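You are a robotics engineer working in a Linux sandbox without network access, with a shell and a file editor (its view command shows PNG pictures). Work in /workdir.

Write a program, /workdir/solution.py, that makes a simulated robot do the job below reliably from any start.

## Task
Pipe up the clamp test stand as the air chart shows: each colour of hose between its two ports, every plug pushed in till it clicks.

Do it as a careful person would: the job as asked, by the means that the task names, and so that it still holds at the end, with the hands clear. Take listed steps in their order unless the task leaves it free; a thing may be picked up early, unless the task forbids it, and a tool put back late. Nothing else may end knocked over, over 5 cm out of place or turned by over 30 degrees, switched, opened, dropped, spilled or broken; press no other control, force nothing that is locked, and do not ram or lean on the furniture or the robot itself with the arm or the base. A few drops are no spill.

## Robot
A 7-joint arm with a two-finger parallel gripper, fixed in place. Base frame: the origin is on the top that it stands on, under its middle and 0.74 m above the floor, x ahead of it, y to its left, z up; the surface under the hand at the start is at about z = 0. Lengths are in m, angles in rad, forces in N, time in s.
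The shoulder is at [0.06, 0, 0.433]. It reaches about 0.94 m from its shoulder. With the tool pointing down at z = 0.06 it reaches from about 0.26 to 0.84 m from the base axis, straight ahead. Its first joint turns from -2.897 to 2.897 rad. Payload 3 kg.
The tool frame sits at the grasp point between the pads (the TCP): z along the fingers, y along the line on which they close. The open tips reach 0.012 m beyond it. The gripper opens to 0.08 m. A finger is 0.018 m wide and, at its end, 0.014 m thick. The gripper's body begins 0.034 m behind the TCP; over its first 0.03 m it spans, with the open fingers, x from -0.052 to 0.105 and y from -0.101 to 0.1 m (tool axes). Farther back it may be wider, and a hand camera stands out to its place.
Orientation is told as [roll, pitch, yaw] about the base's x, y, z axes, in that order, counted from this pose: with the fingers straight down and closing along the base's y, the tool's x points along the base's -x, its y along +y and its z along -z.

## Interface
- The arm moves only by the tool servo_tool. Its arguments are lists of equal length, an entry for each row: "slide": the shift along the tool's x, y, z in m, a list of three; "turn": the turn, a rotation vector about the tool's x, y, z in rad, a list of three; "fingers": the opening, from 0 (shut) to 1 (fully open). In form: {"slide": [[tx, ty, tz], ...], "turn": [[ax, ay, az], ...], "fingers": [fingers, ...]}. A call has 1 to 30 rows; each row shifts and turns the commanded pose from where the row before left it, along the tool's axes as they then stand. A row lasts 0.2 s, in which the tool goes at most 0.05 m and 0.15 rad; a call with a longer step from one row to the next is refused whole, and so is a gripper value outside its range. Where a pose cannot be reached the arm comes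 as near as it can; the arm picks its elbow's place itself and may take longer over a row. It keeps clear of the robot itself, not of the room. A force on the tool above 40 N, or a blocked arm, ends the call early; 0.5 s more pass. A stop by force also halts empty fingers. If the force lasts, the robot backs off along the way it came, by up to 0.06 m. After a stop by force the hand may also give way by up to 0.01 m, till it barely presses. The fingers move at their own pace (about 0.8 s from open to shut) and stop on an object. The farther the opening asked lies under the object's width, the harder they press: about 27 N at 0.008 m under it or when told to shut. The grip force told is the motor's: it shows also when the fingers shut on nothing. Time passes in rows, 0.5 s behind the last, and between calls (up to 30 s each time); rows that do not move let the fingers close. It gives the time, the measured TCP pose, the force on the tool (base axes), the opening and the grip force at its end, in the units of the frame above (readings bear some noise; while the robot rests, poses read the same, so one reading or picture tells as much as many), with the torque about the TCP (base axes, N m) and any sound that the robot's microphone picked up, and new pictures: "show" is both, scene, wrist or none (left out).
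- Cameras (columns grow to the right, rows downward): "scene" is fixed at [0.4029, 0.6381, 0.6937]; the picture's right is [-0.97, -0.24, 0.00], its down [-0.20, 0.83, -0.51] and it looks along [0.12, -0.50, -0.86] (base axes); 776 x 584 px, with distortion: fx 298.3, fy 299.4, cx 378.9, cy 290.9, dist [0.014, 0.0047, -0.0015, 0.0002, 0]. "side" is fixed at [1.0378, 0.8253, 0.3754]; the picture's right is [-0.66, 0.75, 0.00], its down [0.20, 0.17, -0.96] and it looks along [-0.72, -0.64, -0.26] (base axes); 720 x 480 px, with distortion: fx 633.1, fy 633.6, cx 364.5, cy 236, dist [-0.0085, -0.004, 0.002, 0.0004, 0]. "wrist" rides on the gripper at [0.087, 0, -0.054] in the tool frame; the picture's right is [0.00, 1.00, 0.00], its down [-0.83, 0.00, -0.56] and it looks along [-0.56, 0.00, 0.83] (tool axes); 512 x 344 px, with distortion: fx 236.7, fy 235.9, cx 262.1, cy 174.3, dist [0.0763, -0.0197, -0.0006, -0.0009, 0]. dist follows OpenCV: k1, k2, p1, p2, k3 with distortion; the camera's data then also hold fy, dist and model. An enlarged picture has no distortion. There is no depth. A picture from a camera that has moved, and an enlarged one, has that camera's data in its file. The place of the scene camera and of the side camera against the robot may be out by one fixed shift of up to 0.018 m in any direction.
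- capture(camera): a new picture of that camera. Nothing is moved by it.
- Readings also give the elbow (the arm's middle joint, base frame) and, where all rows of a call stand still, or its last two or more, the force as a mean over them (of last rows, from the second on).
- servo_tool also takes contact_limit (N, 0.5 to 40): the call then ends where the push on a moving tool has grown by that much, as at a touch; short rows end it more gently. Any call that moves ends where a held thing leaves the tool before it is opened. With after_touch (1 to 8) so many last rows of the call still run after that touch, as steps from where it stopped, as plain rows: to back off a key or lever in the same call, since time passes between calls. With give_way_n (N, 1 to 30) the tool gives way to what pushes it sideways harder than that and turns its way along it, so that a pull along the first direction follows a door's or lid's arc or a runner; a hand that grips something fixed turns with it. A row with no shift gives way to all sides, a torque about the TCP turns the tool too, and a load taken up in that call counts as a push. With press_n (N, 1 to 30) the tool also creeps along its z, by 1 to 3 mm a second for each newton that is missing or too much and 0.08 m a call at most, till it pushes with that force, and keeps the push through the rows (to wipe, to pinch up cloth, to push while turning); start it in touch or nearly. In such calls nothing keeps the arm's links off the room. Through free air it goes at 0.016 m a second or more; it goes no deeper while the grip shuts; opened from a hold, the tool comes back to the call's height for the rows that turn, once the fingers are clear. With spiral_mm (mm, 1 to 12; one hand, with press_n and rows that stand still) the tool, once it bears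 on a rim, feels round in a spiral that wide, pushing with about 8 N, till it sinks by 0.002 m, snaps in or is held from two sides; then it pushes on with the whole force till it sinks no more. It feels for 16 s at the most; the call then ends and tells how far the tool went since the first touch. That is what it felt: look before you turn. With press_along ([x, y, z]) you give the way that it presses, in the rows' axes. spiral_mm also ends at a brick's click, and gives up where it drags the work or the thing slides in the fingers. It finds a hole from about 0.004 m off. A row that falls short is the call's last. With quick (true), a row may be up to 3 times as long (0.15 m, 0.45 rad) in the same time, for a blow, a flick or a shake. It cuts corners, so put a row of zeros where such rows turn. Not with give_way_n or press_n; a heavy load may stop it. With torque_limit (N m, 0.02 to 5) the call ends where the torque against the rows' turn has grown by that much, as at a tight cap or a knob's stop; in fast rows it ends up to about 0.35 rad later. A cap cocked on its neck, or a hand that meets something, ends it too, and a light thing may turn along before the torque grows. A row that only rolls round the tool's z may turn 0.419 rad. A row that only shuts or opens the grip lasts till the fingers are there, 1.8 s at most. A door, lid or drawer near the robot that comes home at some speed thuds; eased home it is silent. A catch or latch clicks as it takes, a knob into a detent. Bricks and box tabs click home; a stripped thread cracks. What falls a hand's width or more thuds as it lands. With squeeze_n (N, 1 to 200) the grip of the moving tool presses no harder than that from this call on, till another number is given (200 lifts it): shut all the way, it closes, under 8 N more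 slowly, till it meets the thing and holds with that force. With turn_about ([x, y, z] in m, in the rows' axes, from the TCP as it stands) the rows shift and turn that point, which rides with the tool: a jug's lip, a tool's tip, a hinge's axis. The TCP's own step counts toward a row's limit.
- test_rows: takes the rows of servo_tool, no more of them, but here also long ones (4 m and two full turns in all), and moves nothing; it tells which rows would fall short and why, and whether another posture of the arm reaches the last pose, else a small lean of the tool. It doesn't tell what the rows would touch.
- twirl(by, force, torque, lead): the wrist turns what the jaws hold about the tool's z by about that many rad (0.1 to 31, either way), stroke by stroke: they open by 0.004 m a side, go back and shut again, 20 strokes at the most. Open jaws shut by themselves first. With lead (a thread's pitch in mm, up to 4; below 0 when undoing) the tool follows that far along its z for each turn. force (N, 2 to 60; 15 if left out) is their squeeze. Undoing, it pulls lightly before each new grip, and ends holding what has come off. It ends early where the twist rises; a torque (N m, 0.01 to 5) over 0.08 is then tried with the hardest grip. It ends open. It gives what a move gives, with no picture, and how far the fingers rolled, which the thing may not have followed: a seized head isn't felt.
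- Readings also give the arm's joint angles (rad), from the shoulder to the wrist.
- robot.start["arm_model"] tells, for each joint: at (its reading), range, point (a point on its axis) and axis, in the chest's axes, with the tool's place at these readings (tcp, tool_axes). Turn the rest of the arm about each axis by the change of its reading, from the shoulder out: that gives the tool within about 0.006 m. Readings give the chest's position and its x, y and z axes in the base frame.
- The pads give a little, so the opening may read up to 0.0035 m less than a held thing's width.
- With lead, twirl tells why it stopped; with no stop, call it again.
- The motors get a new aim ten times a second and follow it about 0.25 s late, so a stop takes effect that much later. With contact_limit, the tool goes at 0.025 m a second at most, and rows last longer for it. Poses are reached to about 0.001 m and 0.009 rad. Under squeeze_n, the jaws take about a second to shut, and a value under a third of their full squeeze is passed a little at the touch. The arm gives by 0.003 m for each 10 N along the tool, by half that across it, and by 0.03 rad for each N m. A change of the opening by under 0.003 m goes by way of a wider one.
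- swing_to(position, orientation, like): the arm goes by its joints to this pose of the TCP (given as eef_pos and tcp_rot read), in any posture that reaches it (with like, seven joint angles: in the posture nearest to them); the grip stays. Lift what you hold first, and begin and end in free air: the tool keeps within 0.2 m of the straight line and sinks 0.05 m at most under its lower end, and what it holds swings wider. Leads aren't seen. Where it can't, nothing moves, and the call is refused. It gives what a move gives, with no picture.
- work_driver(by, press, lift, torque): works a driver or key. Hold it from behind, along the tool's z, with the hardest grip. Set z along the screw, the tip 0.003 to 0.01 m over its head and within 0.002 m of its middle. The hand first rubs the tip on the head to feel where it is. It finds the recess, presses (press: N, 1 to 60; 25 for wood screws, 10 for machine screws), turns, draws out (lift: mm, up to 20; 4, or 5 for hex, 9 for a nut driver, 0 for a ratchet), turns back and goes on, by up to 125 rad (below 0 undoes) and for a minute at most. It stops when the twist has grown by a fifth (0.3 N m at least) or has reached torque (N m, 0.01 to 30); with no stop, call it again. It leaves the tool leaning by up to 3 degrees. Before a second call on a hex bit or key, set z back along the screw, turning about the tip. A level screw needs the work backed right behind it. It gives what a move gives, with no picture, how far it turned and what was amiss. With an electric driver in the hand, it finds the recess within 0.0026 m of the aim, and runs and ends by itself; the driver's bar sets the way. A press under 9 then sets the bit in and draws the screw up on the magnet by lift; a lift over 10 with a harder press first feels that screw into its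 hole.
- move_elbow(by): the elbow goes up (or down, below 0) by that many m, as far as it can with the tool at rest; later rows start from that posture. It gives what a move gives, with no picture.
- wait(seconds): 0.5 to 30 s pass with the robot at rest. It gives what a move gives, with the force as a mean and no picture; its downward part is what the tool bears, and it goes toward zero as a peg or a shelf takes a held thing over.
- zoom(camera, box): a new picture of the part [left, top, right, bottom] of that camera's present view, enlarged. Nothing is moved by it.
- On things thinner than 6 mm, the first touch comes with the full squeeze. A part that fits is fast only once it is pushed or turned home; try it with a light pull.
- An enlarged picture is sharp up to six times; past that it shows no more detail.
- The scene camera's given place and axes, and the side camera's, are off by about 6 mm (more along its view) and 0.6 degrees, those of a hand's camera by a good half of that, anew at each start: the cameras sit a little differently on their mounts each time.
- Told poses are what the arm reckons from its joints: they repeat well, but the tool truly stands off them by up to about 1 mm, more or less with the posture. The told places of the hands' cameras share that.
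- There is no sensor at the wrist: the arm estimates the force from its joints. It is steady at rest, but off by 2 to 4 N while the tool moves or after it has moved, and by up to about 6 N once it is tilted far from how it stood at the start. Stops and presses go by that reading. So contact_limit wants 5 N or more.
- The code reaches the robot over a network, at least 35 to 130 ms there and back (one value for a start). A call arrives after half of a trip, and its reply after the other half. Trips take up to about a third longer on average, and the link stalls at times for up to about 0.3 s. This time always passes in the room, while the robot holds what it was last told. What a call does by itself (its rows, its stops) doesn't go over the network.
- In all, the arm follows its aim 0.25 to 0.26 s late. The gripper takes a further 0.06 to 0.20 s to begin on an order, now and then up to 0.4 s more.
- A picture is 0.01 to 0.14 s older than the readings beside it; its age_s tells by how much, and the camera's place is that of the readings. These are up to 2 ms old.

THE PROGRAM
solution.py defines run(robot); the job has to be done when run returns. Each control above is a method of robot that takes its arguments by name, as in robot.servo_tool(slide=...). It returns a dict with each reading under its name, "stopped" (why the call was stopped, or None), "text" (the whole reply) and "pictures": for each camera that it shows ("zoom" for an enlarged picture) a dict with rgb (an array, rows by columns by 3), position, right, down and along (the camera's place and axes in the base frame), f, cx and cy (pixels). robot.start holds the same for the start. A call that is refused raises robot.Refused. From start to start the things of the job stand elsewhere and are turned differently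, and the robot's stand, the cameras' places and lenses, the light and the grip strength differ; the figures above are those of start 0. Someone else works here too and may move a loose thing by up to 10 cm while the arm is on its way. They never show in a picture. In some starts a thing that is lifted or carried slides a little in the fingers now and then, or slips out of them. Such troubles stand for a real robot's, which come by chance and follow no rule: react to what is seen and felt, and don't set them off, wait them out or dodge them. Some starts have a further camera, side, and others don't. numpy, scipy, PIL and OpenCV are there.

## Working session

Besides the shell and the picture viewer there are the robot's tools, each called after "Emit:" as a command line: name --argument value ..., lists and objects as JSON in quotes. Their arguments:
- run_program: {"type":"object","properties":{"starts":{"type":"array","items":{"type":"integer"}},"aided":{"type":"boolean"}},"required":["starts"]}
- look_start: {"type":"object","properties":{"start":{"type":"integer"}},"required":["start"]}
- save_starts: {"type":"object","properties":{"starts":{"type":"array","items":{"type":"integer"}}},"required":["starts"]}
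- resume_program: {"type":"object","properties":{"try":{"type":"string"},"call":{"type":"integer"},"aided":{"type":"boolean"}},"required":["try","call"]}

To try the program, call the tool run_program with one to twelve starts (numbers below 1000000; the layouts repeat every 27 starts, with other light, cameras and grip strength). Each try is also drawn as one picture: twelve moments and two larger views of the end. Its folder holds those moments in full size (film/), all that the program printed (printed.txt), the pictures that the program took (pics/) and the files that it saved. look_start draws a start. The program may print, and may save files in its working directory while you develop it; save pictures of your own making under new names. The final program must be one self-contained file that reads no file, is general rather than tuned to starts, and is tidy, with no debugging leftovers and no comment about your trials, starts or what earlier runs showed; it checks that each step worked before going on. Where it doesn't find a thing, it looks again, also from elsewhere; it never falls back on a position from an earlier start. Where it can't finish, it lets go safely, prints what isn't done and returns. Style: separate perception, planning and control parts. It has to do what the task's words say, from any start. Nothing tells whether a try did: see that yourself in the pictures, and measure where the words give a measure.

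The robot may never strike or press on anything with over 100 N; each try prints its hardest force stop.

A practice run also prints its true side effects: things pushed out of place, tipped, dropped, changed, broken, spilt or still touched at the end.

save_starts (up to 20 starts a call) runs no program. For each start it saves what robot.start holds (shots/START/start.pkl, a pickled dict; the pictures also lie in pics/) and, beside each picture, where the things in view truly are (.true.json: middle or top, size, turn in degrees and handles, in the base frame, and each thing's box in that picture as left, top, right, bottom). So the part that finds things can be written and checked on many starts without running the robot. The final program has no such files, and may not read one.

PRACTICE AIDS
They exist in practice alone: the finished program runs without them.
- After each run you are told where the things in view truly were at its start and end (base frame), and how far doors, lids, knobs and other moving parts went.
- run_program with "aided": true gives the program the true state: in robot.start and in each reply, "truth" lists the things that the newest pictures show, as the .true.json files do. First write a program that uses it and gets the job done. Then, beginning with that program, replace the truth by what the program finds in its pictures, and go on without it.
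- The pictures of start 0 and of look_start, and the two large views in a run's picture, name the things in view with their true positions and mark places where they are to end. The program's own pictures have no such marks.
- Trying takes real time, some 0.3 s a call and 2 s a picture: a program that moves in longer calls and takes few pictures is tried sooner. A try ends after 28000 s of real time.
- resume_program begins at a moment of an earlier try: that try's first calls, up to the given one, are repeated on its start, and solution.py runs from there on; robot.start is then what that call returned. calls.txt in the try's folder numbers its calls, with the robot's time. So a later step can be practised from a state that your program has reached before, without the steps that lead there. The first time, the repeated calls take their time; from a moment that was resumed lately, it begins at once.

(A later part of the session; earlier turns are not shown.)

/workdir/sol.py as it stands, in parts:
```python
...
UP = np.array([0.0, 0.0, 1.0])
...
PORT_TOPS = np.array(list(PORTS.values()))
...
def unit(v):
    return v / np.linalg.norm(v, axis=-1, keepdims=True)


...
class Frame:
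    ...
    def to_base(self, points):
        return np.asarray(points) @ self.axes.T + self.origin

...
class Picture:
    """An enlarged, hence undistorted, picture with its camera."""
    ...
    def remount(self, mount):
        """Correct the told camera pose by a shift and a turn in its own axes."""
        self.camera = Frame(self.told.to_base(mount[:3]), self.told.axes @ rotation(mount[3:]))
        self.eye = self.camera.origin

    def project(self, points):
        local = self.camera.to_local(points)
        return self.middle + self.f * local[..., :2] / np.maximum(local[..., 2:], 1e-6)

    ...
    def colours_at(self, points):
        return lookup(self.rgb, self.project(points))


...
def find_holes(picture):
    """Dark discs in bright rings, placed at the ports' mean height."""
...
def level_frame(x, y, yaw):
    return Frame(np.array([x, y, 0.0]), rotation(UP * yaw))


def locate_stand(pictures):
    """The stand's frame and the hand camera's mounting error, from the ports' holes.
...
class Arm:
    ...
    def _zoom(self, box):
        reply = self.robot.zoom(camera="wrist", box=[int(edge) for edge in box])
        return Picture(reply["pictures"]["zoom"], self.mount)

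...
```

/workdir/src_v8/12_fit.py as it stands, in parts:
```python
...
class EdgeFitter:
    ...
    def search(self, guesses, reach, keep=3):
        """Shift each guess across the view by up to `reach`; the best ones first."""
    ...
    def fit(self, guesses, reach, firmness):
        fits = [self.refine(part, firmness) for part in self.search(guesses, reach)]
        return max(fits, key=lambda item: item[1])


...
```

```bash
cd /workdir && sed -n '70,140p' src/10_pictures.py; sed -n '/^class EdgeFitter/,/^def variants/p' src/12_fit.py; grep port_edges runs/034_start163/log.txt | sed 's/  */ /g' | cut -c1-150; python - <<'E'
import re,glob,numpy as np
np.set_printoptions(precision=1,suppress=True,linewidth=200)
for f in sorted(glob.glob('runs/02[48]*/log.txt')+glob.glob('runs/034*/log.txt')):
    R=[]
    for l in open(f):
        if 'port_edges' in l: R.append([float(re.search(r'q(\S+)',l)[1])]+list(map(float,re.search(r'moved \[(.*?)\]',l)[1].split())))
    R=np.array(R);print(f[5:17],'dz',R[:12,3],'lat',np.hypot(R[:,1],R[:,2]).max().round(1),'qmin',R[:,0].min())
E
```

```text
    is_round = np.std(rim - design @ circle) < 0.00025
    return centre if is_round and 0.0033 < circle[2] < 0.0046 else None


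def find_holes(picture):
    """Dark discs in bright rings, placed at the ports' mean height."""
    step, height = 0.0007, 0.064
    rows, columns = picture.rgb.shape[:2]
    rays = picture.rays([(0, 0), (columns, 0), (0, rows), (columns, rows)])
    corners = picture.eye + rays * (height - picture.eye[2]) / np.minimum(rays[:, 2:], -0.5)
    low, high = corners.min(0), corners.max(0)
    grid = plane_grid(np.arange(low[0], high[0], step), np.arange(low[1], high[1], step), height)
    grey = cv2.GaussianBlur(np.log(picture.colours_at(grid).mean(-1) + 10), (0, 0), 0.8)

    def ring(radius, count):
        shifts = np.rint(heading_vector(np.arange(count) * 360.0 / count) * radius / step)
        return np.array([np.roll(grey, (int(dy), int(dx)), (0, 1)) for dx, dy, _ in shifts])

    contrast = ring(0.0055, 16).min(0) - np.maximum(grey, ring(0.0021, 8).max(0))
    contrast *= ndimage.binary_erosion(picture.shows(grid), iterations=10)
    peaks = (contrast == ndimage.maximum_filter(contrast, 11)) & (contrast > 0.15)
    centres = [centre_of_hole(picture, guess) for guess in grid[peaks]]
    return [centre for centre in centres if centre is not None]


def level_frame(x, y, yaw):
    return Frame(np.array([x, y, 0.0]), rotation(UP * yaw))


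def locate_stand(pictures):
    """The stand's frame and the hand camera's mounting error, from the ports' holes.

    Returns None unless enough of the pattern of ports is seen.
    """
    seen = [(picture, hole) for picture in pictures for hole in find_holes(picture)]
    if len(seen) < 7:
        return None
    holes = np.array([hole for _, hole in seen])

    def gaps(place):
        return np.linalg.norm((holes[:, None] - level_frame(*place).to_base(PORT_TOPS))[..., :2], axis=2)

    guesses = [(*(hole - rotation(UP * yaw) @ port)[:2], yaw)
               for hole in holes for port in PORT_TOPS[1:4] for yaw in np.linspace(-0.5, 0.5, 21)]
    place = min(guesses, key=lambda guess: np.minimum(gaps(guess).min(0), 0.02).sum())
    matches = [(picture, picture.project(hole), gap.argmin())
               for (picture, hole), gap in zip(seen, gaps(place)) if gap.min() < 0.02]
    if len({port for _, _, port in matches}) < 7:
        return None

    def misfit(x):
        for picture in pictures:
            picture.remount(x[3:])
        ports = level_frame(*x[:3]).to_base(PORT_TOPS)
        errors = [picture.project(ports[port]) - pixel for picture, pixel, port in matches]
        return np.concatenate(errors + [x[3:6] * 100, x[6:] * 50])

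    start = np.concatenate([place, np.zeros(6)])
    rough = least_squares(misfit, start, loss="soft_l1", x_scale=0.01).x
    best = least_squares(misfit, rough, loss="cauchy", f_scale=0.7, x_scale=0.01).x
    if np.median(np.abs(misfit(best))) > 1.0:
        return None
    return level_frame(*best[:3]), best[3:]


class EdgeFitter:
    """Lays the edges of a known shape on those of a close picture."""

    ALONG = np.linspace(0.1, 0.9, 7)[:, None]

    def __init__(self, picture, edges_of):
        self.picture, self.edges_of = picture, edges_of
        self.tone = np.log(picture.rgb + 25)

    def _pixels(self, edges):
        """Sample points on each piece, and the piece's normal, in the picture."""
        ends = self.picture.project(edges)
        run = ends[:, 1] - ends[:, 0]
        return ends[:, None, 0] + self.ALONG * run[:, None], unit(run[:, ::-1] * (1, -1) + 1e-9)

    def search(self, guesses, reach, keep=3):
        """Shift each guess across the view by up to `reach`; the best ones first."""
        picture = self.picture
        scale = picture.scale(guesses[0].centre)
        cell = 0.00025
        shrink = 1 / (cell * scale)
        small = cv2.resize(self.tone, None, fx=shrink, fy=shrink, interpolation=cv2.INTER_AREA)
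        small = cv2.GaussianBlur(small, (0, 0), 0.8)
        gy, gx = np.gradient(small, axis=(0, 1))
        xx, xy, yy = (gx * gx).mean(-1), (gx * gy).mean(-1), (gy * gy).mean(-1)
        span = int(reach / cell)
        margin = 2 * span + 1
        double_angle = np.stack([xx - yy, 2 * xy]) / (xx + yy + 0.02 ** 2)
        double_angle = np.pad(double_angle, ((0, 0), (margin, margin), (margin, margin)))
        limit = np.array(double_angle.shape[:0:-1]) - margin
        found = []
        for guess in guesses:
            points, normals = self._pixels(self.edges_of(guess, picture.eye))
            cells = np.rint((points[:, ::3] + 0.5) * shrink - 0.5).astype(int) + margin - span
            score = np.zeros((margin, margin), np.float32)
            for piece, (nx, ny) in zip(np.clip(cells, 0, limit), normals):
                window = sum(double_angle[:, y:y + margin, x:x + margin] for x, y in piece)
                score += (nx * nx - ny * ny) * window[0] + 2 * nx * ny * window[1]
            dy, dx = np.unravel_index(score.argmax(), score.shape)
            shift = picture.camera.axes[:, :2] @ (dx - span, dy - span) * cell
            found.append((score.max() / np.sqrt(len(normals)), replace(guess, centre=guess.centre + shift)))
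        found.sort(key=lambda item: -item[0])
        return [part for _, part in found[:keep]]

    def _measure(self, edges, reach, scale):
        """For each piece: offset (m) to the strongest edge nearby, its strength, the normal."""
        points, normals = self._pixels(edges)
        step = 0.00005
        count = int(reach / step) + 6
        offsets = np.arange(-count, count + 1) * step
        probes = points[:, :, None] + normals[:, None, None] * offsets[:, None] * scale
        profiles = lookup(self.tone, probes.reshape(-1, len(offsets), 2))
        profiles = profiles.reshape(len(edges), -1, len(offsets), 3).mean(1)
        slope = ndimage.gaussian_filter1d(profiles, 1.6, axis=1, order=1)
        slope = np.sqrt((slope ** 2).mean(-1))
        is_peak = (slope >= np.roll(slope, 1, 1)) & (slope >= np.roll(slope, -1, 1))
        favour = np.sqrt(slope) * is_peak * np.exp(-0.7 * (offsets / reach) ** 2)
        best = favour[:, 6:-6].argmax(1) + 6
        left, top, right = (slope[np.arange(len(edges)), best + k] for k in (-1, 0, 1))
        fine = np.clip(0.5 * (left - right) / np.minimum(left - 2 * top + right, -1e-9), -1, 1)
        strength = top ** 2 / (top ** 2 + 0.006 ** 2) * self.picture.shows(edges).all(1)
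        return offsets[best] + fine * step, strength, normals

    def refine(self, part, firmness):
        """Returns the fitted part and the share of its edges that were found.

        `firmness` weighs how little it may shift along and turn about the camera's three axes.
        """
        picture = self.picture
        axes = np.kron(np.eye(2), picture.camera.axes)
        spring = axes @ np.diag(np.square(firmness)) @ axes.T
        total = np.zeros(6)
        for reach in (0.0009, 0.0007, 0.0005, 0.0004, 0.0003, 0.0003):
            scale = picture.scale(part.centre)
            edges = self.edges_of(part, picture.eye)
            offsets, strength, normals = self._measure(edges, reach, scale)
            middles = edges.mean(1)
            arms = middles - part.centre
            motions = [np.broadcast_to(e, arms.shape) for e in np.eye(3)]
            motions += [np.cross(e, arms) for e in np.eye(3)]
            here = picture.project(middles)
            jacobian = np.column_stack([
                ((picture.project(middles + 1e-5 * motion) - here) * normals).sum(1)
                for motion in motions]) / (1e-5 * scale)
            step = np.zeros(6)
            for tolerance in (reach, reach / 2, reach / 4, reach / 4):
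                weight = strength / (1 + ((offsets - jacobian @ step) / tolerance) ** 2) / 0.0001 ** 2
                normal = jacobian.T @ (jacobian * weight[:, None]) + spring
                step = np.linalg.solve(normal, jacobian.T @ (weight * offsets) - spring @ total)
            total += step
            part = part.moved(step)
        agreement = strength / (1 + ((offsets - jacobian @ step) / 0.00012) ** 4)
        return part, agreement.mean()

    def fit(self, guesses, reach, firmness):
        fits = [self.refine(part, firmness) for part in self.search(guesses, reach)]
        return max(fits, key=lambda item: item[1])


def collar_colour(picture, plug, cast):
    across = np.outer(np.linspace(-0.005, 0.005, 9), facing(plug, picture.eye)[1])
    spots = plug.point(COLLAR_AT + np.linspace(-0.003, 0.003, 5))[:, None] + across
    tint = tint_of(np.median(picture.colours_at(spots), axis=(0, 1))) - cast
    return min(COLOURS, key=lambda colour: np.linalg.norm(tint - TINTS.get(colour, 0)))


def variants(plug, yaws=(0,), pitches=(0,), rolls=(0,)):
 102.0 c96 fit 6 port_edges q0.50 Part([0.6633 0.0919 0.0736] [-0. 0. 1.]) moved [1.8167 1.8213 3.0631] tool [19.4 4.5 34.3] ang -135.2 0.0
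 119.3 c107 fit 9 port_edges q0.42 Part([0.6634 0.092 0.0722] [ 0. -0. 1.]) moved [1.8776 1.9832 1.6748] tool [20.7 3.2 35.5] ang -135.4 0.0
 206.7 c167 fit 15 port_edges q0.34 Part([0.6634 0.0921 0.072 ] [-0. 0. 1.]) moved [1.8724 2.0038 1.4898] tool [19.6 2.5 37.7] ang -134.4 0.0
 316.0 c239 fit 23 port_edges q0.38 Part([0.6633 0.0921 0.0715] [0. 0. 1.]) moved [1.8073 2.0619 1.0235] tool [19.3 3.6 35.8] ang -135.0 0.0
 509.7 c375 fit 29 port_edges q0.61 Part([0.1894 0.1138 0.072 ] [-0. -0. 1.]) moved [ 1.7885 -2.791 1.4993] tool [21.1 5.5 34.3] ang -134.7 -0.0
 691.5 c516 fit 38 port_edges q0.57 Part([0.3477 0.1747 0.0598] [-0. -0. 1.]) moved [ 1.8917 -2.3556 1.2592] tool [21.9 4.6 36.5] ang -134.9 0.0
1121.7 c826 fit 44 port_edges q0.53 Part([0.2787 0.1143 0.0719] [-0. -0. 1.]) moved [ 2.0617 -1.9636 1.4305] tool [19.9 4.4 35.5] ang -135.5 0.0
1400.3 c1034 fit 53 port_edges q0.45 Part([0.4333 0.1763 0.0618] [-0. -0. 1.]) moved [ 3.5182 -0.471 3.3144] tool [19.7 4.7 34.2] ang -136.0 -0.0
1420.1 c1045 fit 56 port_edges q0.48 Part([0.4333 0.1763 0.0618] [-0. -0. 1.]) moved [ 3.4803 -0.4806 3.2869] tool [19.9 4.9 36. ] ang -136.1 -0.0
1499.1 c1109 fit 64 port_edges q0.44 Part([0.4334 0.1762 0.0619] [-0. -0. 1.]) moved [ 3.5676 -0.545 3.4147] tool [18.9 4.6 34.9] ang -136.0 -0.0
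1578.1 c1172 fit 72 port_edges q0.58 Part([0.4331 0.1761 0.0617] [ 0. -0. 1.]) moved [ 3.2624 -0.7001 3.2274] tool [19.3 4.7 33.8] ang -135.8 0.0
1597.6 c1183 fit 75 port_edges q0.42 Part([0.433 0.1762 0.0618] [-0. -0. 1.]) moved [ 3.1823 -0.622 3.2736] tool [19.6 4.4 35.1] ang -135.7 -0.0
1617.6 c1194 fit 78 port_edges q0.38 Part([0.4331 0.1765 0.0601] [-0. -0. 1.]) moved [ 3.3459 -0.2803 1.631 ] tool [25.9 4.5 30.7] ang -125.8 -0.0
1637.4 c1205 fit 81 port_edges q0.50 Part([0.4329 0.1768 0.0607] [-0. -0. 1.]) moved [ 3.0867 -0.0337 2.2358] tool [25.1 5.2 29.8] ang -125.8 0.0
1653.8 c1216 fit 84 port_edges q0.26 Part([0.4329 0.1768 0.0611] [0. 0. 1.]) moved [ 3.0871 -0.0085 2.6028] tool [28.4 5.3 25.7] ang -120.9 0.0
1666.2 c1226 fit 87 port_edges q0.31 Part([0.433 0.1766 0.061 ] [-0. 0. 1.]) moved [ 3.1837 -0.1527 2.5163] tool [26.8 4.1 27.8] ang -120.8 -0.0
1685.5 c1237 fit 90 port_edges q0.33 Part([0.432 0.1767 0.0609] [-0. 0. 1.]) moved [ 2.2525 -0.0507 2.4246] tool [28.1 2.6 28.5] ang -120.7 -0.0
1700.9 c1248 fit 93 port_edges q0.43 Part([0.4333 0.1767 0.0617] [-0. 0. 1.]) moved [ 3.5058 -0.0727 3.1987] tool [25.7 5.4 26.7] ang -120.6 -0.0
024_start110 dz [-0.5 -0.6 -0.7 -0.4 -0.5 -0.6 -0.6  0.9 -0.7 -0.5] lat 0.7 qmin 0.54
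024_start112 dz [ 0.1 -0.6 -0.1  1.3 -0.5  1.  -0.2 -0.5 -0.7  0.1] lat 0.8 qmin 0.49
024_start113 dz [-0.3 -1.5 -0.3 -0.7 -0.7 -0.6 -0.4 -0.6 -0.5  0.9] lat 0.6 qmin 0.43
024_start115 dz [-0.9  2.9 -0.2 -0.  -0.9 -0.1 -0.5 -0.2 -1.3 -0.2  0.  -2.2] lat 2.0 qmin 0.42
024_start116 dz [-0.3 -0.3 -0.2 -0.4 -0.2] lat 0.8 qmin 0.52
024_start117 dz [-0.3  0.9 -0.5 -0.5 -0.1 -0.4  1.8 -0.4 -0.6 -0.3] lat 1.9 qmin 0.37
024_start119 dz [ 0.2 -2.6] lat 0.6 qmin 0.39
024_start121 dz [-0.7 -0.4 -0.6 -0.4 -0.3 -0.3 -0.1 -0.5  1.1  0.9 -0.1 -0.2] lat 0.9 qmin 0.51
024_start127 dz [-0.5  0.  -0.8  1.3  1.6 -0.1  0.   0.1  0.1 -0.  -0.  -0.3] lat 0.9 qmin 0.33
024_start132 dz [ 0.4  0.1 -0.2 -0.2 -0.2 -0.  -0.1  1.5  0.1 -0. ] lat 0.6 qmin 0.54
024_start133 dz [-0.4 -0.4 -0.1 -0.2 -0.6  1.1 -0.3 -0.4 -0.3 -0.1] lat 0.6 qmin 0.53
024_start134 dz [ 0.  -0.1 -0.2 -0.1 -0.  -0.2 -0.3 -0.1  0.  -0.2] lat 1.8 qmin 0.34
028_start139 dz [-0.4 -0.6 -0.6 -0.5 -0.2 -0.3 -0.7 -0.5 -0.2 -0.4] lat 1.1 qmin 0.43
028_start141 dz [-0.1 -1.  -0.5  1.2  2.2 -0.2 -0.4 -0.1 -0.2 -0.2  0.9] lat 0.7 qmin 0.41
028_start143 dz [-0.5 -0.1 -0.4 -0.3 -0.3 -0.2 -0.  -0.2 -0.3  1.6] lat 1.1 qmin 0.41
028_start145 dz [-0.2 -0.6  0.   2.9 -0.2 -1.4 -0.2  1.  -0.3 -0. ] lat 0.6 qmin 0.37
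028_start146 dz [-0.4 -0.6 -0.1 -0.3  0.9 -0.5 -0.2 -0.2 -0.2  1.9] lat 1.1 qmin 0.45
028_start148 dz [-0.5 -0.6  0.  -0.1 -0.2 -0.1 -0.3 -0.2  2.2 -0.6 -0.4 -0.4] lat 2.4 qmin 0.3
028_start151 dz [ 0.2  0.2  0.3  0.2  0.1 -0.1 -0.2  1.4  0.1  0.2 -0.   1.6] lat 0.7 qmin 0.29
028_start155 dz [-0.7 -0.4 -1.  -0.6 -0.4 -0.5 -0.5 -0.5 -0.5  1.1 -0.7 -0.8] lat 1.4 qmin 0.54
028_start156 dz [-0.5 -0.7 -0.5 -0.7 -0.6 -1.  -0.5  0.9 -0.6 -0.7] lat 0.6 qmin 0.49
034_start162 dz [-0.1  0.   0.2  0.3  1.5  0.1  0.1  0.1 -0.1 -0.3  0. ] lat 1.0 qmin 0.5
034_start163 dz [3.1 1.7 1.5 1.  1.5 1.3 1.4 3.3 3.3 3.4 3.2 3.3] lat 3.6 qmin 0.26
034_start164 dz [ 0.  -0.2 -0.6 -1.2 -0.4 -0.1  1.  -0.4  1.  -0.3 -0.2] lat 0.7 qmin 0.34
034_start165 dz [-0.8 -0.4 -0.4 -0.5  0.2 -0.4 -0.6 -0.3 -0.7  0.  -0.5  0.2] lat 1.3 qmin 0.42
034_start167 dz [-0.2 -0.  -0.3 -0.1 -0.1  1.3 -0.2 -0.3 -0.4  1.2] lat 0.7 qmin 0.55
034_start169 dz [-0.2 -0.4 -0.3 -0.3 -0.5 -0.6  1.  -0.3 -0.1 -0.4] lat 0.7 qmin 0.49
034_start171 dz [-0.2 -0.2 -0.2 -0.1 -0.1 -0.1 -0.1 -0.2  0.1 -0.4 -0.   0.2] lat 1.4 qmin 0.48
034_start174 dz [ 0.1 -0.2 -0.8  0.8 -0.7 -0.6 -0.3 -0.7  0.1 -0.5] lat 1.4 qmin 0.4
034_start175 dz [-0.4 -0.4  0.1 -0.2 -0.1  2.1 -0.1  1.1 -0.1 -0.3] lat 0.9 qmin 0.45
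034_start176 dz [-0.2 -0.1 -0.1 -0.  -0.1  1.1 -0.3  1.6 -0.2 -0.3] lat 0.6 qmin 0.44
```

```bash
cd /workdir && cat runs/034_start163/pics/032_zoom.json | head -c 700; echo; cat > cal.py <<'E'
from ld import *
import json,sol
def load(run):
    P=[]
    for f in sorted(glob.glob('runs/%s/pics/*_zoom.json'%run),key=lambda f:int(f.split('/')[-1].split('_')[0]))[:20]:
        d=json.load(open(f)); d=d.get('camera',d) if isinstance(d.get('camera'),dict) else d
        d['rgb']=cv2.imread(f[:-4]+'png')[:,:,::-1]; P.append(Picture(d))
    return P
if __name__=='__main__':
  for run in sys.argv[1:]:
    P=load(run)
    a=locate_stand(P[:18]); print(run,a[0].origin*1000,a[1]*1000)
    for p in P[18:]: p.remount(a[1])
    print([len(find_holes(p)) for p in P])
    b=locate_stand(P); print(b and (b[0].origin*1000,b[1]*1000))
    S=(b or a)[0].to_base(PORT_TOPS)
    for i,p in enumerate(P):
        for h in find_holes(p):
            k=np.linalg.norm(S-h,axis=1).argmin(); print((i,int(k)),(p.project(S[k])-p.project(h)).round(1),end=' ')
    print()
    cv2.imwrite('v/a.jpg',np.hstack([p.rgb[:,:,::-1] for p in P[18:]]))
E
python cal.py 034_start163
```

```text
{"position": [0.39, 0.1959, 0.2189], "right": [-0.0045, 1.0, -0.0014], "down": [0.9445, 0.0047, 0.3284], "along": [0.3284, 0.0002, -0.9445], "f": 290.1, "cx": 288.4, "cy": 206.8, "age_s": 0.026}
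034_start163 [429.68 176.8    0.  ] [ 0.75  3.47 -5.17 -1.75 -0.01  1.89]
[0, 0, 1, 4, 0, 0, 2, 1, 1, 5, 0, 3, 0, 0, 2, 3, 0, 0, 4, 5]
(array([429.79, 176.79,   0.  ]), array([ 2.15,  5.17, -4.87,  2.92, -3.51,  2.98]))
(2, 4) [-0.3 -0.1] (3, 0) [0.3 0.8] (3, 3) [-0.1  0.3] (3, 2) [0.1 0.2] (3, 1) [0.2 0.4] (6, 6) [-0.2 -0.3] (6, 7) [ 0.5 -0.2] (7, 5) [-0.2 -0.1] (8, 6) [-0.2 -0.2] (9, 2) [-0.4 -0.1] (9, 1) [-0.4 -0.1] (9, 0) [-0.5 -0.2] (9, 4) [-0.1 -0. ] (9, 3) [-0.2 -0.1] (11, 8) [ 0.1 -0.2] (11, 9) [ 0.8 -0.3] (11, 4) [-0.1 -0. ] (14, 7) [-0.7  0.2] (14, 5) [0.3 0.4] (15, 6) [-0.3  0.2] (15, 1) [ 0.3 -0.1] (15, 0) [ 0.3 -0. ] (18, 2) [ 0.4 -3.4] (18, 1) [ 0.6 -3.2] (18, 0) [ 0.6 -2.7] (18, 3) [ 0.5 -3.6] (19, 0) [-5.9  0.5] (19, 4) [-3.5  0.4] (19, 2) [-4.4 -0. ] (19, 1) [-5.1  0.2] (19, 3) [-3.9  0. ] [ WARN:0@2.688] global loadsave.cpp:1063 imwrite_ Unsupported depth image for selected encoder is fallbacked to CV_8U.
```

```bash
cd /workdir && head -22 runs/034_start163/log.txt | sed 's/  */ /g' | cut -c1-100; for r in 034_start162 034_start174 028_start148 034_start171; do python cal.py $r 2>/dev/null | tail -1 | grep -o '(18.*'; done; cat runs/034_start163/pics/039_zoom.json
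```

```text
 1.3 c1 swing [0.397, 0.1217, 0.3395] h180 l20 F [1.9, -0.1, -0.2] w 0.08 
 2.1 c2 servo [0.3973, 0.1214, 0.3396] h180 l20 F [2.2, 0.6, -0.3] w 0.08 
 4.8 c9 swing [0.4542, 0.2071, 0.3282] h270 l32 F [-0.1, -2.4, -0.6] w 0.08 
 5.6 c10 servo [0.4542, 0.2068, 0.3283] h270 l32 F [-0.2, -1.9, -0.4] w 0.08 
 9.9 c17 swing [0.5563, 0.1022, 0.3353] h360 l24 F [0.5, -0.9, 0.6] w 0.08 
 10.7 c18 servo [0.5563, 0.1023, 0.3352] h360 l24 F [0.6, -1.0, 0.7] w 0.08 
 13.1 c25 swing [0.5567, 0.1018, 0.2406] h355 l21 F [1.3, -1.8, 0.9] w 0.08 
 17.4 c26 swing [0.4594, 0.1969, 0.2401] h192 l14 F [1.6, -0.8, 0.5] w 0.08 
 18.6 c27 swing [0.4599, 0.1966, 0.145] h180 l15 F [0.9, 0.8, 1.3] w 0.08 
 19.4 c28 servo [0.4598, 0.1967, 0.1452] h180 l15 F [1.0, 0.6, 1.2] w 0.08 
 20.8 c30 swing [0.4593, 0.1971, 0.2403] h190 l14 F [1.6, 0.8, -1.0] w 0.08 
 22.5 c31 swing [0.4398, 0.1969, 0.2394] h249 l-0 F [2.5, -0.4, -0.3] w 0.08 
 24.7 c32 swing [0.4194, 0.197, 0.2392] h341 l20 F [0.7, -1.5, 1.6] w 0.08 
 26.1 c33 swing [0.4198, 0.1964, 0.1449] h360 l15 F [0.7, -1.1, 1.4] w 0.08 
 26.9 c34 servo [0.4198, 0.1971, 0.1456] h360 l15 F [0.3, -1.3, 0.7] w 0.08 
 29.4 c36 servo [0.4185, 0.1968, 0.2451] h360 l15 F [0.4, -0.5, 0.0] w 0.08 
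 31.4 c37 swing [0.4239, 0.2193, 0.255] h317 l35 F [1.2, -2.9, -1.5] w 0.08 
 33.4 c38 swing [0.4306, 0.2424, 0.2641] h270 l78 F [0.5, -1.5, -1.1] w 0.08 
 34.2 c39 servo [0.4305, 0.2422, 0.2638] h270 l78 F [0.5, -1.2, -0.4] w 0.08 
 36.3 c46 servo [0.4306, 0.2422, 0.2639] h270 l78 F [0.5, -1.2, -0.8] w 0.08 
 38.6 c47 swing [0.3603, 0.2672, 0.4373] h270 l22 F [2.2, -0.5, -1.9] w 0.08 
 39.4 c48 servo [0.3601, 0.2676, 0.4372] h270 l22 F [2.4, 0.4, -1.4] w 0.08 
(18, 1) [ 0.1 -0.9] (18, 0) [ 0.2 -0.6] (18, 2) [ 0.2 -1. ] (18, 3) [ 0.3 -1.1] (19, 4) [-0.1  0.2] (19, 0) [-0.6  0.2] (19, 3) [-0.2  0.3] (19, 2) [-0.3  0.4] (19, 1) [-0.4  0.6] 
(18, 2) [ 0.5 -0.1] (18, 1) [ 0.6 -0.3] (18, 0) [ 0.7 -0.3] (18, 3) [0.5 0. ] (19, 2) [-0.2  0.1] (19, 1) [-0.7  0.3] (19, 0) [-1.5  0.4] (19, 4) [0.  0.3] (19, 3) [-0.1  0.1] 
(18, 2) [ 0.6 -0.3] (18, 1) [ 0.6 -0.3] (18, 0) [ 0.6 -0.1] (18, 3) [ 0.6 -0.3] (19, 0) [-1.2  0.1] (19, 4) [-0.2  0.3] (19, 2) [-0.4  0.2] (19, 1) [-0.8  0.3] (19, 3) [-0.3  0.2] 
(18, 2) [ 0.2 -0.3] (18, 1) [ 0.2 -0.3] (18, 0) [ 0.2 -0.2] (18, 3) [ 0.2 -0.2] (19, 4) [-0.  -0.1] (19, 3) [-0.1  0. ] (19, 2) [-0.1  0.2] (19, 1) [-0.5  0.3] (19, 0) [-0.5  0.5] 
{"position": [0.4897, 0.1966, 0.2188], "right": [-0.0004, -1.0, 0.001], "down": [-0.944, 0.0007, 0.33], "along": [-0.33, -0.0008, -0.944], "f": 308.0, "cx": 224.9, "cy": 194.5, "age_s": 0.046}
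```

```bash
cd /workdir && cat > cal2.py <<'E'
from cal import *
def matches(run):
    P=load(run);a=locate_stand(P[:18])
    for p in P[18:]: p.remount(a[1])
    b=locate_stand(P);S=b[0].to_base(PORT_TOPS)
    M=[(i,p.project(h),np.linalg.norm(S-h,axis=1).argmin()) for i,p in enumerate(P) for h in find_holes(p) if np.linalg.norm((S-h)[:,:2],axis=1).min()<.02]
    for p in P: p.rgb=None
    return P,M,np.r_[b[0].origin[:2],b[0].axes[1,0],b[1]]
if __name__=='__main__':
  P,M,x0=matches('034_start163')
  grp=np.array([i//6 if i<18 else i-15 for i,_,_ in M])
  def mis(x,use):
    for p in P:p.remount(x[3:9])
    S=level_frame(*x[:3]).to_base(PORT_TOPS)
    return np.array([P[i].project(S[k])-px for i,px,k in M])[use]
  for out in (-1,0,1,2,3,4):
    use=grp!=out
    x=least_squares(lambda x:np.r_[mis(x,use).ravel(),x[3:6]*100,x[6:9]*50],x0,x_scale=.01).x
    r=mis(x,grp>-1);print(out,x*1000,[r[grp==g].mean(0).round(1).tolist() for g in range(5)],np.sqrt((r[use]**2).mean()).round(2))
E
python cal2.py; for n in 003 004 008 012 013 017 021 022 026; do cat runs/034_start163/pics/${n}_zoom.json; echo; done
```

```text
-1 [430.08 176.26  -0.55   0.17   3.76  -4.68  -0.05   0.72   1.69] [[-0.2, 1.4], [-0.3, -0.5], [1.1, -0.2], [1.7, -1.4], [-1.4, 1.2]] 1.0
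0 [430.6  175.31  10.9    0.83   4.87  -4.75   5.94  -1.71 -10.64] [[-1.5, 5.6], [-0.4, 0.2], [0.9, -0.6], [0.2, -1.0], [-0.1, 0.8]] 0.61
1 [430.3  176.2   -5.36  -0.39   3.09  -3.55  -2.71   3.56   8.68] [[-1.0, 0.5], [-2.1, -1.6], [1.0, -0.6], [1.4, -0.6], [-0.9, 0.7]] 0.97
2 [430.07 175.92 -40.29  -0.01   4.93  -4.8    6.99   0.13  40.87] [[-0.1, 0.4], [0.1, -0.2], [11.2, 7.9], [0.4, 0.1], [-0.4, 0.2]] 0.35
3 [429.65 176.66   0.54  -1.7    5.61  -4.76   4.24   5.86   0.53] [[0.3, 0.4], [0.1, -0.3], [0.1, 0.0], [4.0, -3.9], [-0.4, 0.2]] 0.45
4 [429.75 176.73  -2.66   2.19   1.51  -5.26  -6.85  -3.56   2.41] [[-0.2, 0.1], [-0.1, -0.0], [0.1, 0.1], [0.4, -0.3], [-4.6, 3.5]] 0.36
{"position": [0.3346, 0.121, 0.4192], "right": [0.0039, 1.0, 0.0013], "down": [0.9702, -0.0041, 0.2422], "along": [0.2421, 0.0003, -0.9702], "f": 683.3, "cx": 722.4, "cy": 484.7, "age_s": 0.05}
{"position": [0.3346, 0.121, 0.4192], "right": [0.0039, 1.0, 0.0013], "down": [0.9702, -0.0041, 0.2422], "along": [0.2421, 0.0003, -0.9702], "f": 671.4, "cx": 712.9, "cy": 158.1, "age_s": 0.049}
{"position": [0.3346, 0.121, 0.4192], "right": [0.0039, 1.0, 0.0013], "down": [0.9702, -0.004, 0.2423], "along": [0.2422, 0.0003, -0.9702], "f": 669.7, "cx": -174.6, "cy": 158.1, "age_s": 0.041}
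{"position": [0.4546, 0.1609, 0.4186], "right": [-1.0, -0.0019, 0.0027], "down": [-0.0019, 0.9991, 0.0432], "along": [-0.0027, 0.0432, -0.9991], "f": 683.3, "cx": 722.4, "cy": 484.7, "age_s": 0.037}
{"position": [0.4546, 0.1609, 0.4186], "right": [-1.0, -0.0019, 0.0027], "down": [-0.0018, 0.9991, 0.0432], "along": [-0.0027, 0.0432, -0.9991], "f": 671.4, "cx": 712.9, "cy": 158.1, "age_s": 0.047}
{"position": [0.4546, 0.1609, 0.4186], "right": [-1.0, -0.0019, 0.0027], "down": [-0.0019, 0.9991, 0.0432], "along": [-0.0028, 0.0432, -0.9991], "f": 669.7, "cx": -174.6, "cy": 158.1, "age_s": 0.034}
{"position": [0.6136, 0.1017, 0.4192], "right": [0.001, -1.0, -0.0011], "down": [-0.9846, -0.0012, 0.1748], "along": [-0.1748, 0.0009, -0.9846], "f": 683.3, "cx": 722.4, "cy": 484.7, "age_s": 0.052}
{"position": [0.6136, 0.1017, 0.4192], "right": [0.001, -1.0, -0.0011], "down": [-0.9846, -0.0012, 0.1748], "along": [-0.1748, 0.0009, -0.9846], "f": 671.4, "cx": 712.9, "cy": 158.1, "age_s": 0.028}
{"position": [0.6136, 0.1017, 0.4192], "right": [0.001, -1.0, -0.0011], "down": [-0.9846, -0.0012, 0.1747], "along": [-0.1747, 0.0009, -0.9846], "f": 669.7, "cx": -174.6, "cy": 158.1, "age_s": 0.053}
```

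```bash
cd /workdir && sed -n '1,/^class EdgeFitter/p' src/12_fit.py; cat > pz.py <<'E'
from ld import *
# colour profile down the front of a well-fitted port
for f in sorted(glob.glob('runs/034_start162/f*.pkl'))[:64]:
    d=fit(f)
    if d['kind']!='port_edges' or d['q']<.62: continue
    p=d['p'];c=d['part'].centre;t=unit((p.eye-c)*(1,1,0));s=np.cross(UP,t)
    zs=np.arange(-.004,-.0145,-.0001)
    pts=c+t*.009+UP*zs[:,None,None]+s*np.linspace(-.001,.001,5)[None,:,None]
    col=np.log(p.colours_at(pts).mean(1)+10);y=col[:,0]-col[:,2]
    print(f[-8:],round(d['q'],2),((c-d['guess'].centre)*1000).round(1),round(zs[np.diff(y).argmax()]*1000-.05,2))
E
python pz.py
```

```text
# ---- exact poses of plugs and ports, from their edges -----------------------

def facing(part, eye):
    """Unit vectors across a part's axis, toward the eye and sideways, and the eye's distance."""
    toward = eye - part.centre
    toward = toward - (toward @ part.axis) * part.axis
    distance = np.linalg.norm(toward)
    return toward / distance, np.cross(part.axis, toward / distance), distance


def pieces(line):
    return np.stack([line[:-1], line[1:]], 1)


def flanks(part, eye, start, end, count):
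    """Both sides of a turned surface between two (along, radius) stations."""
    toward, side, distance = facing(part, eye)
    along, radius = np.linspace(start, end, count + 1).T
    middle = part.point(along) + np.outer(radius ** 2 / distance, toward)
    half = np.outer(radius * np.sqrt(np.maximum(1 - (radius / distance) ** 2, 0.01)), side)
    return [pieces(middle + half), pieces(middle - half)]


def arc(part, eye, along, radius, angles):
    toward, side, _ = facing(part, eye)
    spokes = heading_vector(np.asarray(angles, float))[:, :2] @ np.array([toward, side])
    return pieces(part.point(along) + radius * spokes)


def plug_edges(plug, eye):
    """The edges that a plug shows to the eye, as short straight pieces."""
    edges = (flanks(plug, eye, (0.0125, 0.00347), (0.0200, 0.00347), 3)
             + flanks(plug, eye, (0.0201, 0.0035), (0.0225, 0.00247), 1)
             + flanks(plug, eye, (-0.0194, 0.00668), (-0.0105, 0.00668), 3)
             + flanks(plug, eye, (-0.0220, 0.0047), (-0.0197, 0.0067), 1))
    from_nose = (eye - plug.point(PLUG_HALF)) @ plug.axis > 0
    edges.append(arc(plug, eye, PLUG_HALF, 0.0024, np.array([-55, 0, 55]) + 180 * from_nose))
    edges.append(arc(plug, eye, -0.01962, 0.0067, np.linspace(-60, 60, 5)))
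    across = np.array([plug.flat, np.cross(plug.axis, plug.flat)])
    normals = heading_vector(np.arange(6) * 60.0)[:, :2] @ across
    corners = heading_vector(np.arange(7) * 60.0 - 30)[:, :2] @ across * HEX_RADIUS
    shown = normals @ unit(eye - plug.centre) > 0.2
    for k in range(6):
        if shown[k] or shown[k - 1]:
            edges.append(pieces(plug.point(np.linspace(*HEX_SPAN, 4)) + corners[k]))
        if shown[k]:
            edges += [pieces(plug.point(end) + np.linspace(corners[k], corners[k + 1], 3))
                      for end in HEX_SPAN]
    return np.concatenate(edges)


def port_edges(port, eye):
    """The edges of a port's ring, seen from the side and a little above."""
    return np.concatenate(
        flanks(port, eye, (-0.0100, PORT_RADIUS), (-0.0020, PORT_RADIUS), 6)
        + [arc(port, eye, 0.0, 0.0040, np.linspace(0, 360, 9)),
           arc(port, eye, 0.0, 0.0061, np.linspace(0, 360, 11)),
           arc(port, eye, -0.0018, PORT_RADIUS, np.linspace(-60, 60, 6))])


class EdgeFitter:
f006.pkl 0.71 [ 0.3  0.3 -0.1] -12.75
f012.pkl 0.65 [0.4 0.4 0. ] -13.05
f018.pkl 0.73 [ 0.6 -0.1  0.2] -11.45
f021.pkl 0.74 [ 0.7 -0.1  0.3] -11.25
f033.pkl 0.71 [ 0.4 -0.4  0.1] -10.45
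f045.pkl 0.62 [ 0.3 -0.2  0.1] -11.15
f051.pkl 0.65 [ 0.4  0.2 -0.1] -13.05
```

```bash
cd /workdir && ls && wc -l src/* && cat build.sh && cat src/00_head.py
```

```text
base.py
build.sh
c1.py
c2.py
cal.py
cal2.py
crop.py
dep.py
e1.py
e2.py
e3.py
e4.py
e5.py
ed.py
ent.py
ev.py
ins.py
k1.py
k10.py
k11.py
k12.py
k13.py
k2.py
k3.py
k4.py
k5.py
k6.py
k7.py
k8.py
k9.py
ld.py
log.txt
m1.py
m2.py
m3.py
m4.py
m5.py
m6.py
mem.py
near.py
pics
pin.py
ports.pkl
ports.py
pz.py
runs
s1.py
sh.py
sheet.py
shots
show.py
snap.py
sol.py
solution.py
src
src_v1
src_v2
src_v3
src_v4
src_v5
src_v6
src_v7
src_v8
st.py
start0
t1.py
t10.py
t11.py
t12.py
t13.py
t14.py
t15.py
t16.py
t17.py
t18.py
t2.py
t3.py
t4.py
t5.py
t6.py
t7.py
t8.py
t9.py
tails
v
viz.py
  170 src/00_head.py
  134 src/10_pictures.py
  177 src/12_fit.py
  263 src/14_scene.py
  169 src/20_reach.py
  456 src/22_plan.py
  142 src/30_arm.py
  305 src/32_job.py
 1816 total
#!/bin/bash
cd /workdir; cat src/[0-8]*.py > sol.py; cp sol.py solution.py
for f in "$@"; do cat $f >> solution.py; done
"""Pipe up the clamp test stand as its air chart shows.

The plugs lie flat and the ports face up.  So a plug is taken with the hand
leaning 45 degrees over its hose and put in with the hand leaning 45 degrees
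the other way; in both poses the hand camera sees the plug from the side.

Parts: known shapes, perception, planning, control.  Units are m, N and, for
the hand's heading and lean, degrees.
"""
import itertools
from contextlib import suppress
from dataclasses import dataclass, replace
from functools import lru_cache

import cv2
import numpy as np
from scipy import ndimage
from scipy.optimize import least_squares, linear_sum_assignment
from scipy.sparse.csgraph import connected_components, dijkstra, minimum_spanning_tree
from scipy.spatial import cKDTree
from scipy.spatial.transform import Rotation

# =============================================================================
# Known shapes.  The stand's frame lies on the bench under the middle valve
# port, x along the row of valve ports and y toward the bench's front edge.
# =============================================================================

UP = np.array([0.0, 0.0, 1.0])
COLOURS = ("red", "blue", "black", "green", "yellow")

PORTS = {
    "valve SUPPLY": (0.084, 0.0, 0.0585),
    "valve GRIP": (0.042, 0.0, 0.0585),
    "valve FREE": (0.0, 0.0, 0.0585),
    "valve LIFT": (-0.042, 0.0, 0.0585),
    "valve DROP": (-0.084, 0.0, 0.0585),
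    "regulator AIR": (0.212, 0.006, 0.0585),
    "clamp CLOSE": (0.143, -0.086, 0.0705),
    "clamp OPEN": (0.232, -0.086, 0.0705),
    "pin unit UP": (-0.153, -0.061, 0.0705),
    "pin unit DOWN": (-0.242, -0.061, 0.0705),
}
PORT_TOPS = np.array(list(PORTS.values()))
PORT_RADIUS = 0.009
# A hose at one of these ports is in the hand's way at the others.
CROWDS = {"clamp CLOSE": {"clamp OPEN"}, "regulator AIR": {"clamp OPEN", "clamp CLOSE"},
          "pin unit UP": {"pin unit DOWN"}}

# Boxes are (x from, x to, y from, y to, z from, z to).
PLATE = (-0.328, 0.328, -0.116, 0.047, 0.0, 0.010)
FITTINGS = (
    (-0.108, 0.108, -0.018, 0.034, 0.0, 0.042),     # valve block
    (-0.096, 0.054, -0.086, -0.018, 0.0, 0.050),    # solenoids
    (0.192, 0.276, -0.006, 0.038, 0.0, 0.042),      # regulator
    (0.244, 0.276, 0.0, 0.032, 0.0, 0.066),         # its knob
    (0.126, 0.249, -0.099, -0.053, 0.0, 0.054),     # clamp cylinder
    (0.249, 0.290, -0.096, -0.056, 0.0, 0.078),     # clamp head
    (0.270, 0.330, -0.085, -0.067, 0.07, 0.110),    # clamp lever
    (-0.259, -0.136, -0.073, -0.029, 0.0, 0.054),   # pin unit
    (-0.320, -0.259, -0.063, -0.037, 0.0, 0.045),   # its pin
    (0.276, 0.345, -0.005, 0.024, 0.0, 0.032),      # supply line
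    (0.328, 0.360, -0.400, 0.005, 0.0, 0.024),
)
UNDER_LEVER = (0.285, 0.42, -0.20, -0.06, 0.0, 0.20)     # a hose seen here may have slipped under it
ROUND_LEVER = ((0.40, 0.03, 0.18), (0.38, -0.05, 0.28), (0.24, -0.02, 0.34))
BENCH_FRONT = 0.28                  # the bench's edge, in the stand's frame
CHART_FRONT = -0.12                 # the chart's foot stays behind the plate
ELBOW_LIMIT = -0.26                 # farther back, the elbow nears the wall and its lamp
STAND_BULK = (-0.26, 0.33, -0.20, 0.02, 0.0, 0.09)      # all that the wrist has to stay over

# The robot's own mounting, in the base frame.
ROBOT_MOUNT = (
    (-0.24, 0.150, -0.18, 0.236, 0.0, 0.101),       # platform
    (-0.14, 0.135, -0.10, 0.150, 0.0, 0.30),        # foot
    (-0.23, -0.13, 0.09, 0.190, 0.1, 1.0),          # camera pole
)

# A plug, measured from its middle toward its nose.
PLUG_HALF = 0.0225
PLUG_REST = 0.007                   # height of its axis when it lies flat
SHOULDER = 0.0095                   # the face that seats on the port
STEM = PLUG_HALF - SHOULDER
COLLAR_AT = -0.015
HEX_RADIUS = 0.00804
HEX_SPAN = (-0.00745, 0.0087)
HOSE_LENGTH = 0.40
HOSE_RADIUS = 0.002

# The hand, in the tool's frame.  Its blocks run between two rectangles (x from, to, y from, to, z).
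HAND_CAMERA = np.array([0.087, 0.0, -0.054])
FULL_OPENING = 0.08
ELBOW_RADIUS, WRIST_RADIUS = 0.09, 0.05
WRIST_SPAN = np.array([-0.01, 0.03, 0.07])      # along the sixth joint's axis
HAND_BLOCKS = (
    ((-0.018, 0.018, -0.101, 0.101, -0.034), (-0.028, 0.028, -0.101, 0.101, -0.107)),   # body
    ((-0.052, -0.030, -0.016, 0.016, -0.045), (-0.052, -0.030, -0.016, 0.016, -0.081)),  # cable box
    ((0.094, 0.096, -0.012, 0.012, -0.049), (0.074, 0.108, -0.012, 0.012, -0.066)),     # camera
    ((0.074, 0.108, -0.012, 0.012, -0.066), (0.020, 0.070, -0.012, 0.012, -0.100)),     # its stalk
    ((-0.044, 0.044, -0.044, 0.044, -0.107), (-0.044, 0.044, -0.044, 0.044, -0.160)),   # wrist
)


def unit(v):
    return v / np.linalg.norm(v, axis=-1, keepdims=True)


def rotation(vector):
    return Rotation.from_rotvec(vector).as_matrix()


def heading_vector(degrees):
    a = np.radians(degrees)
    return np.stack([np.cos(a), np.sin(a), np.zeros_like(a)], -1)


def heading_of(v):
    return np.degrees(np.arctan2(v[..., 1], v[..., 0]))


def box_distance(points, boxes):
    """Distance of points from the nearest of some boxes."""
    x, y, z = np.moveaxis(np.asarray(points), -1, 0).copy()
    return np.sqrt(np.min([(x - x.clip(x0, x1)) ** 2 + (y - y.clip(y0, y1)) ** 2 + (z - z.clip(z0, z1)) ** 2
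                           for x0, x1, y0, y1, z0, z1 in boxes], axis=0))


@dataclass
class Frame:
    """A place and three axes (the columns of `axes`)."""
    origin: np.ndarray
    axes: np.ndarray

    def to_base(self, points):
        return np.asarray(points) @ self.axes.T + self.origin

    def to_local(self, points):
        return (np.asarray(points) - self.origin) @ self.axes

    def shifted(self, by):
        return Frame(self.origin + by, self.axes)


@dataclass
class Part:
    """A plug or a port: its middle, its axis and a mark of its roll."""
    centre: np.ndarray
    axis: np.ndarray
    flat: np.ndarray

    def moved(self, step):
        turn = rotation(step[3:])
        return Part(self.centre + step[:3], turn @ self.axis, turn @ self.flat)

    def within(self, frame):
        return Part(frame.to_local(self.centre), self.axis @ frame.axes, self.flat @ frame.axes)

    def carried_by(self, frame):
        return Part(frame.to_base(self.centre), frame.axes @ self.axis, frame.axes @ self.flat)

    def point(self, along):
        return self.centre + np.multiply.outer(along, self.axis)


def post_distance(points, tops):
    """Distance of points from the nearest of some posts as thick as a port."""
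    offset = np.asarray(points)[..., None, :] - tops
    sideways = np.hypot(offset[..., 0], offset[..., 1]) - PORT_RADIUS
    return np.hypot(np.maximum(sideways, 0), np.maximum(offset[..., 2], 0)).min(-1)
```

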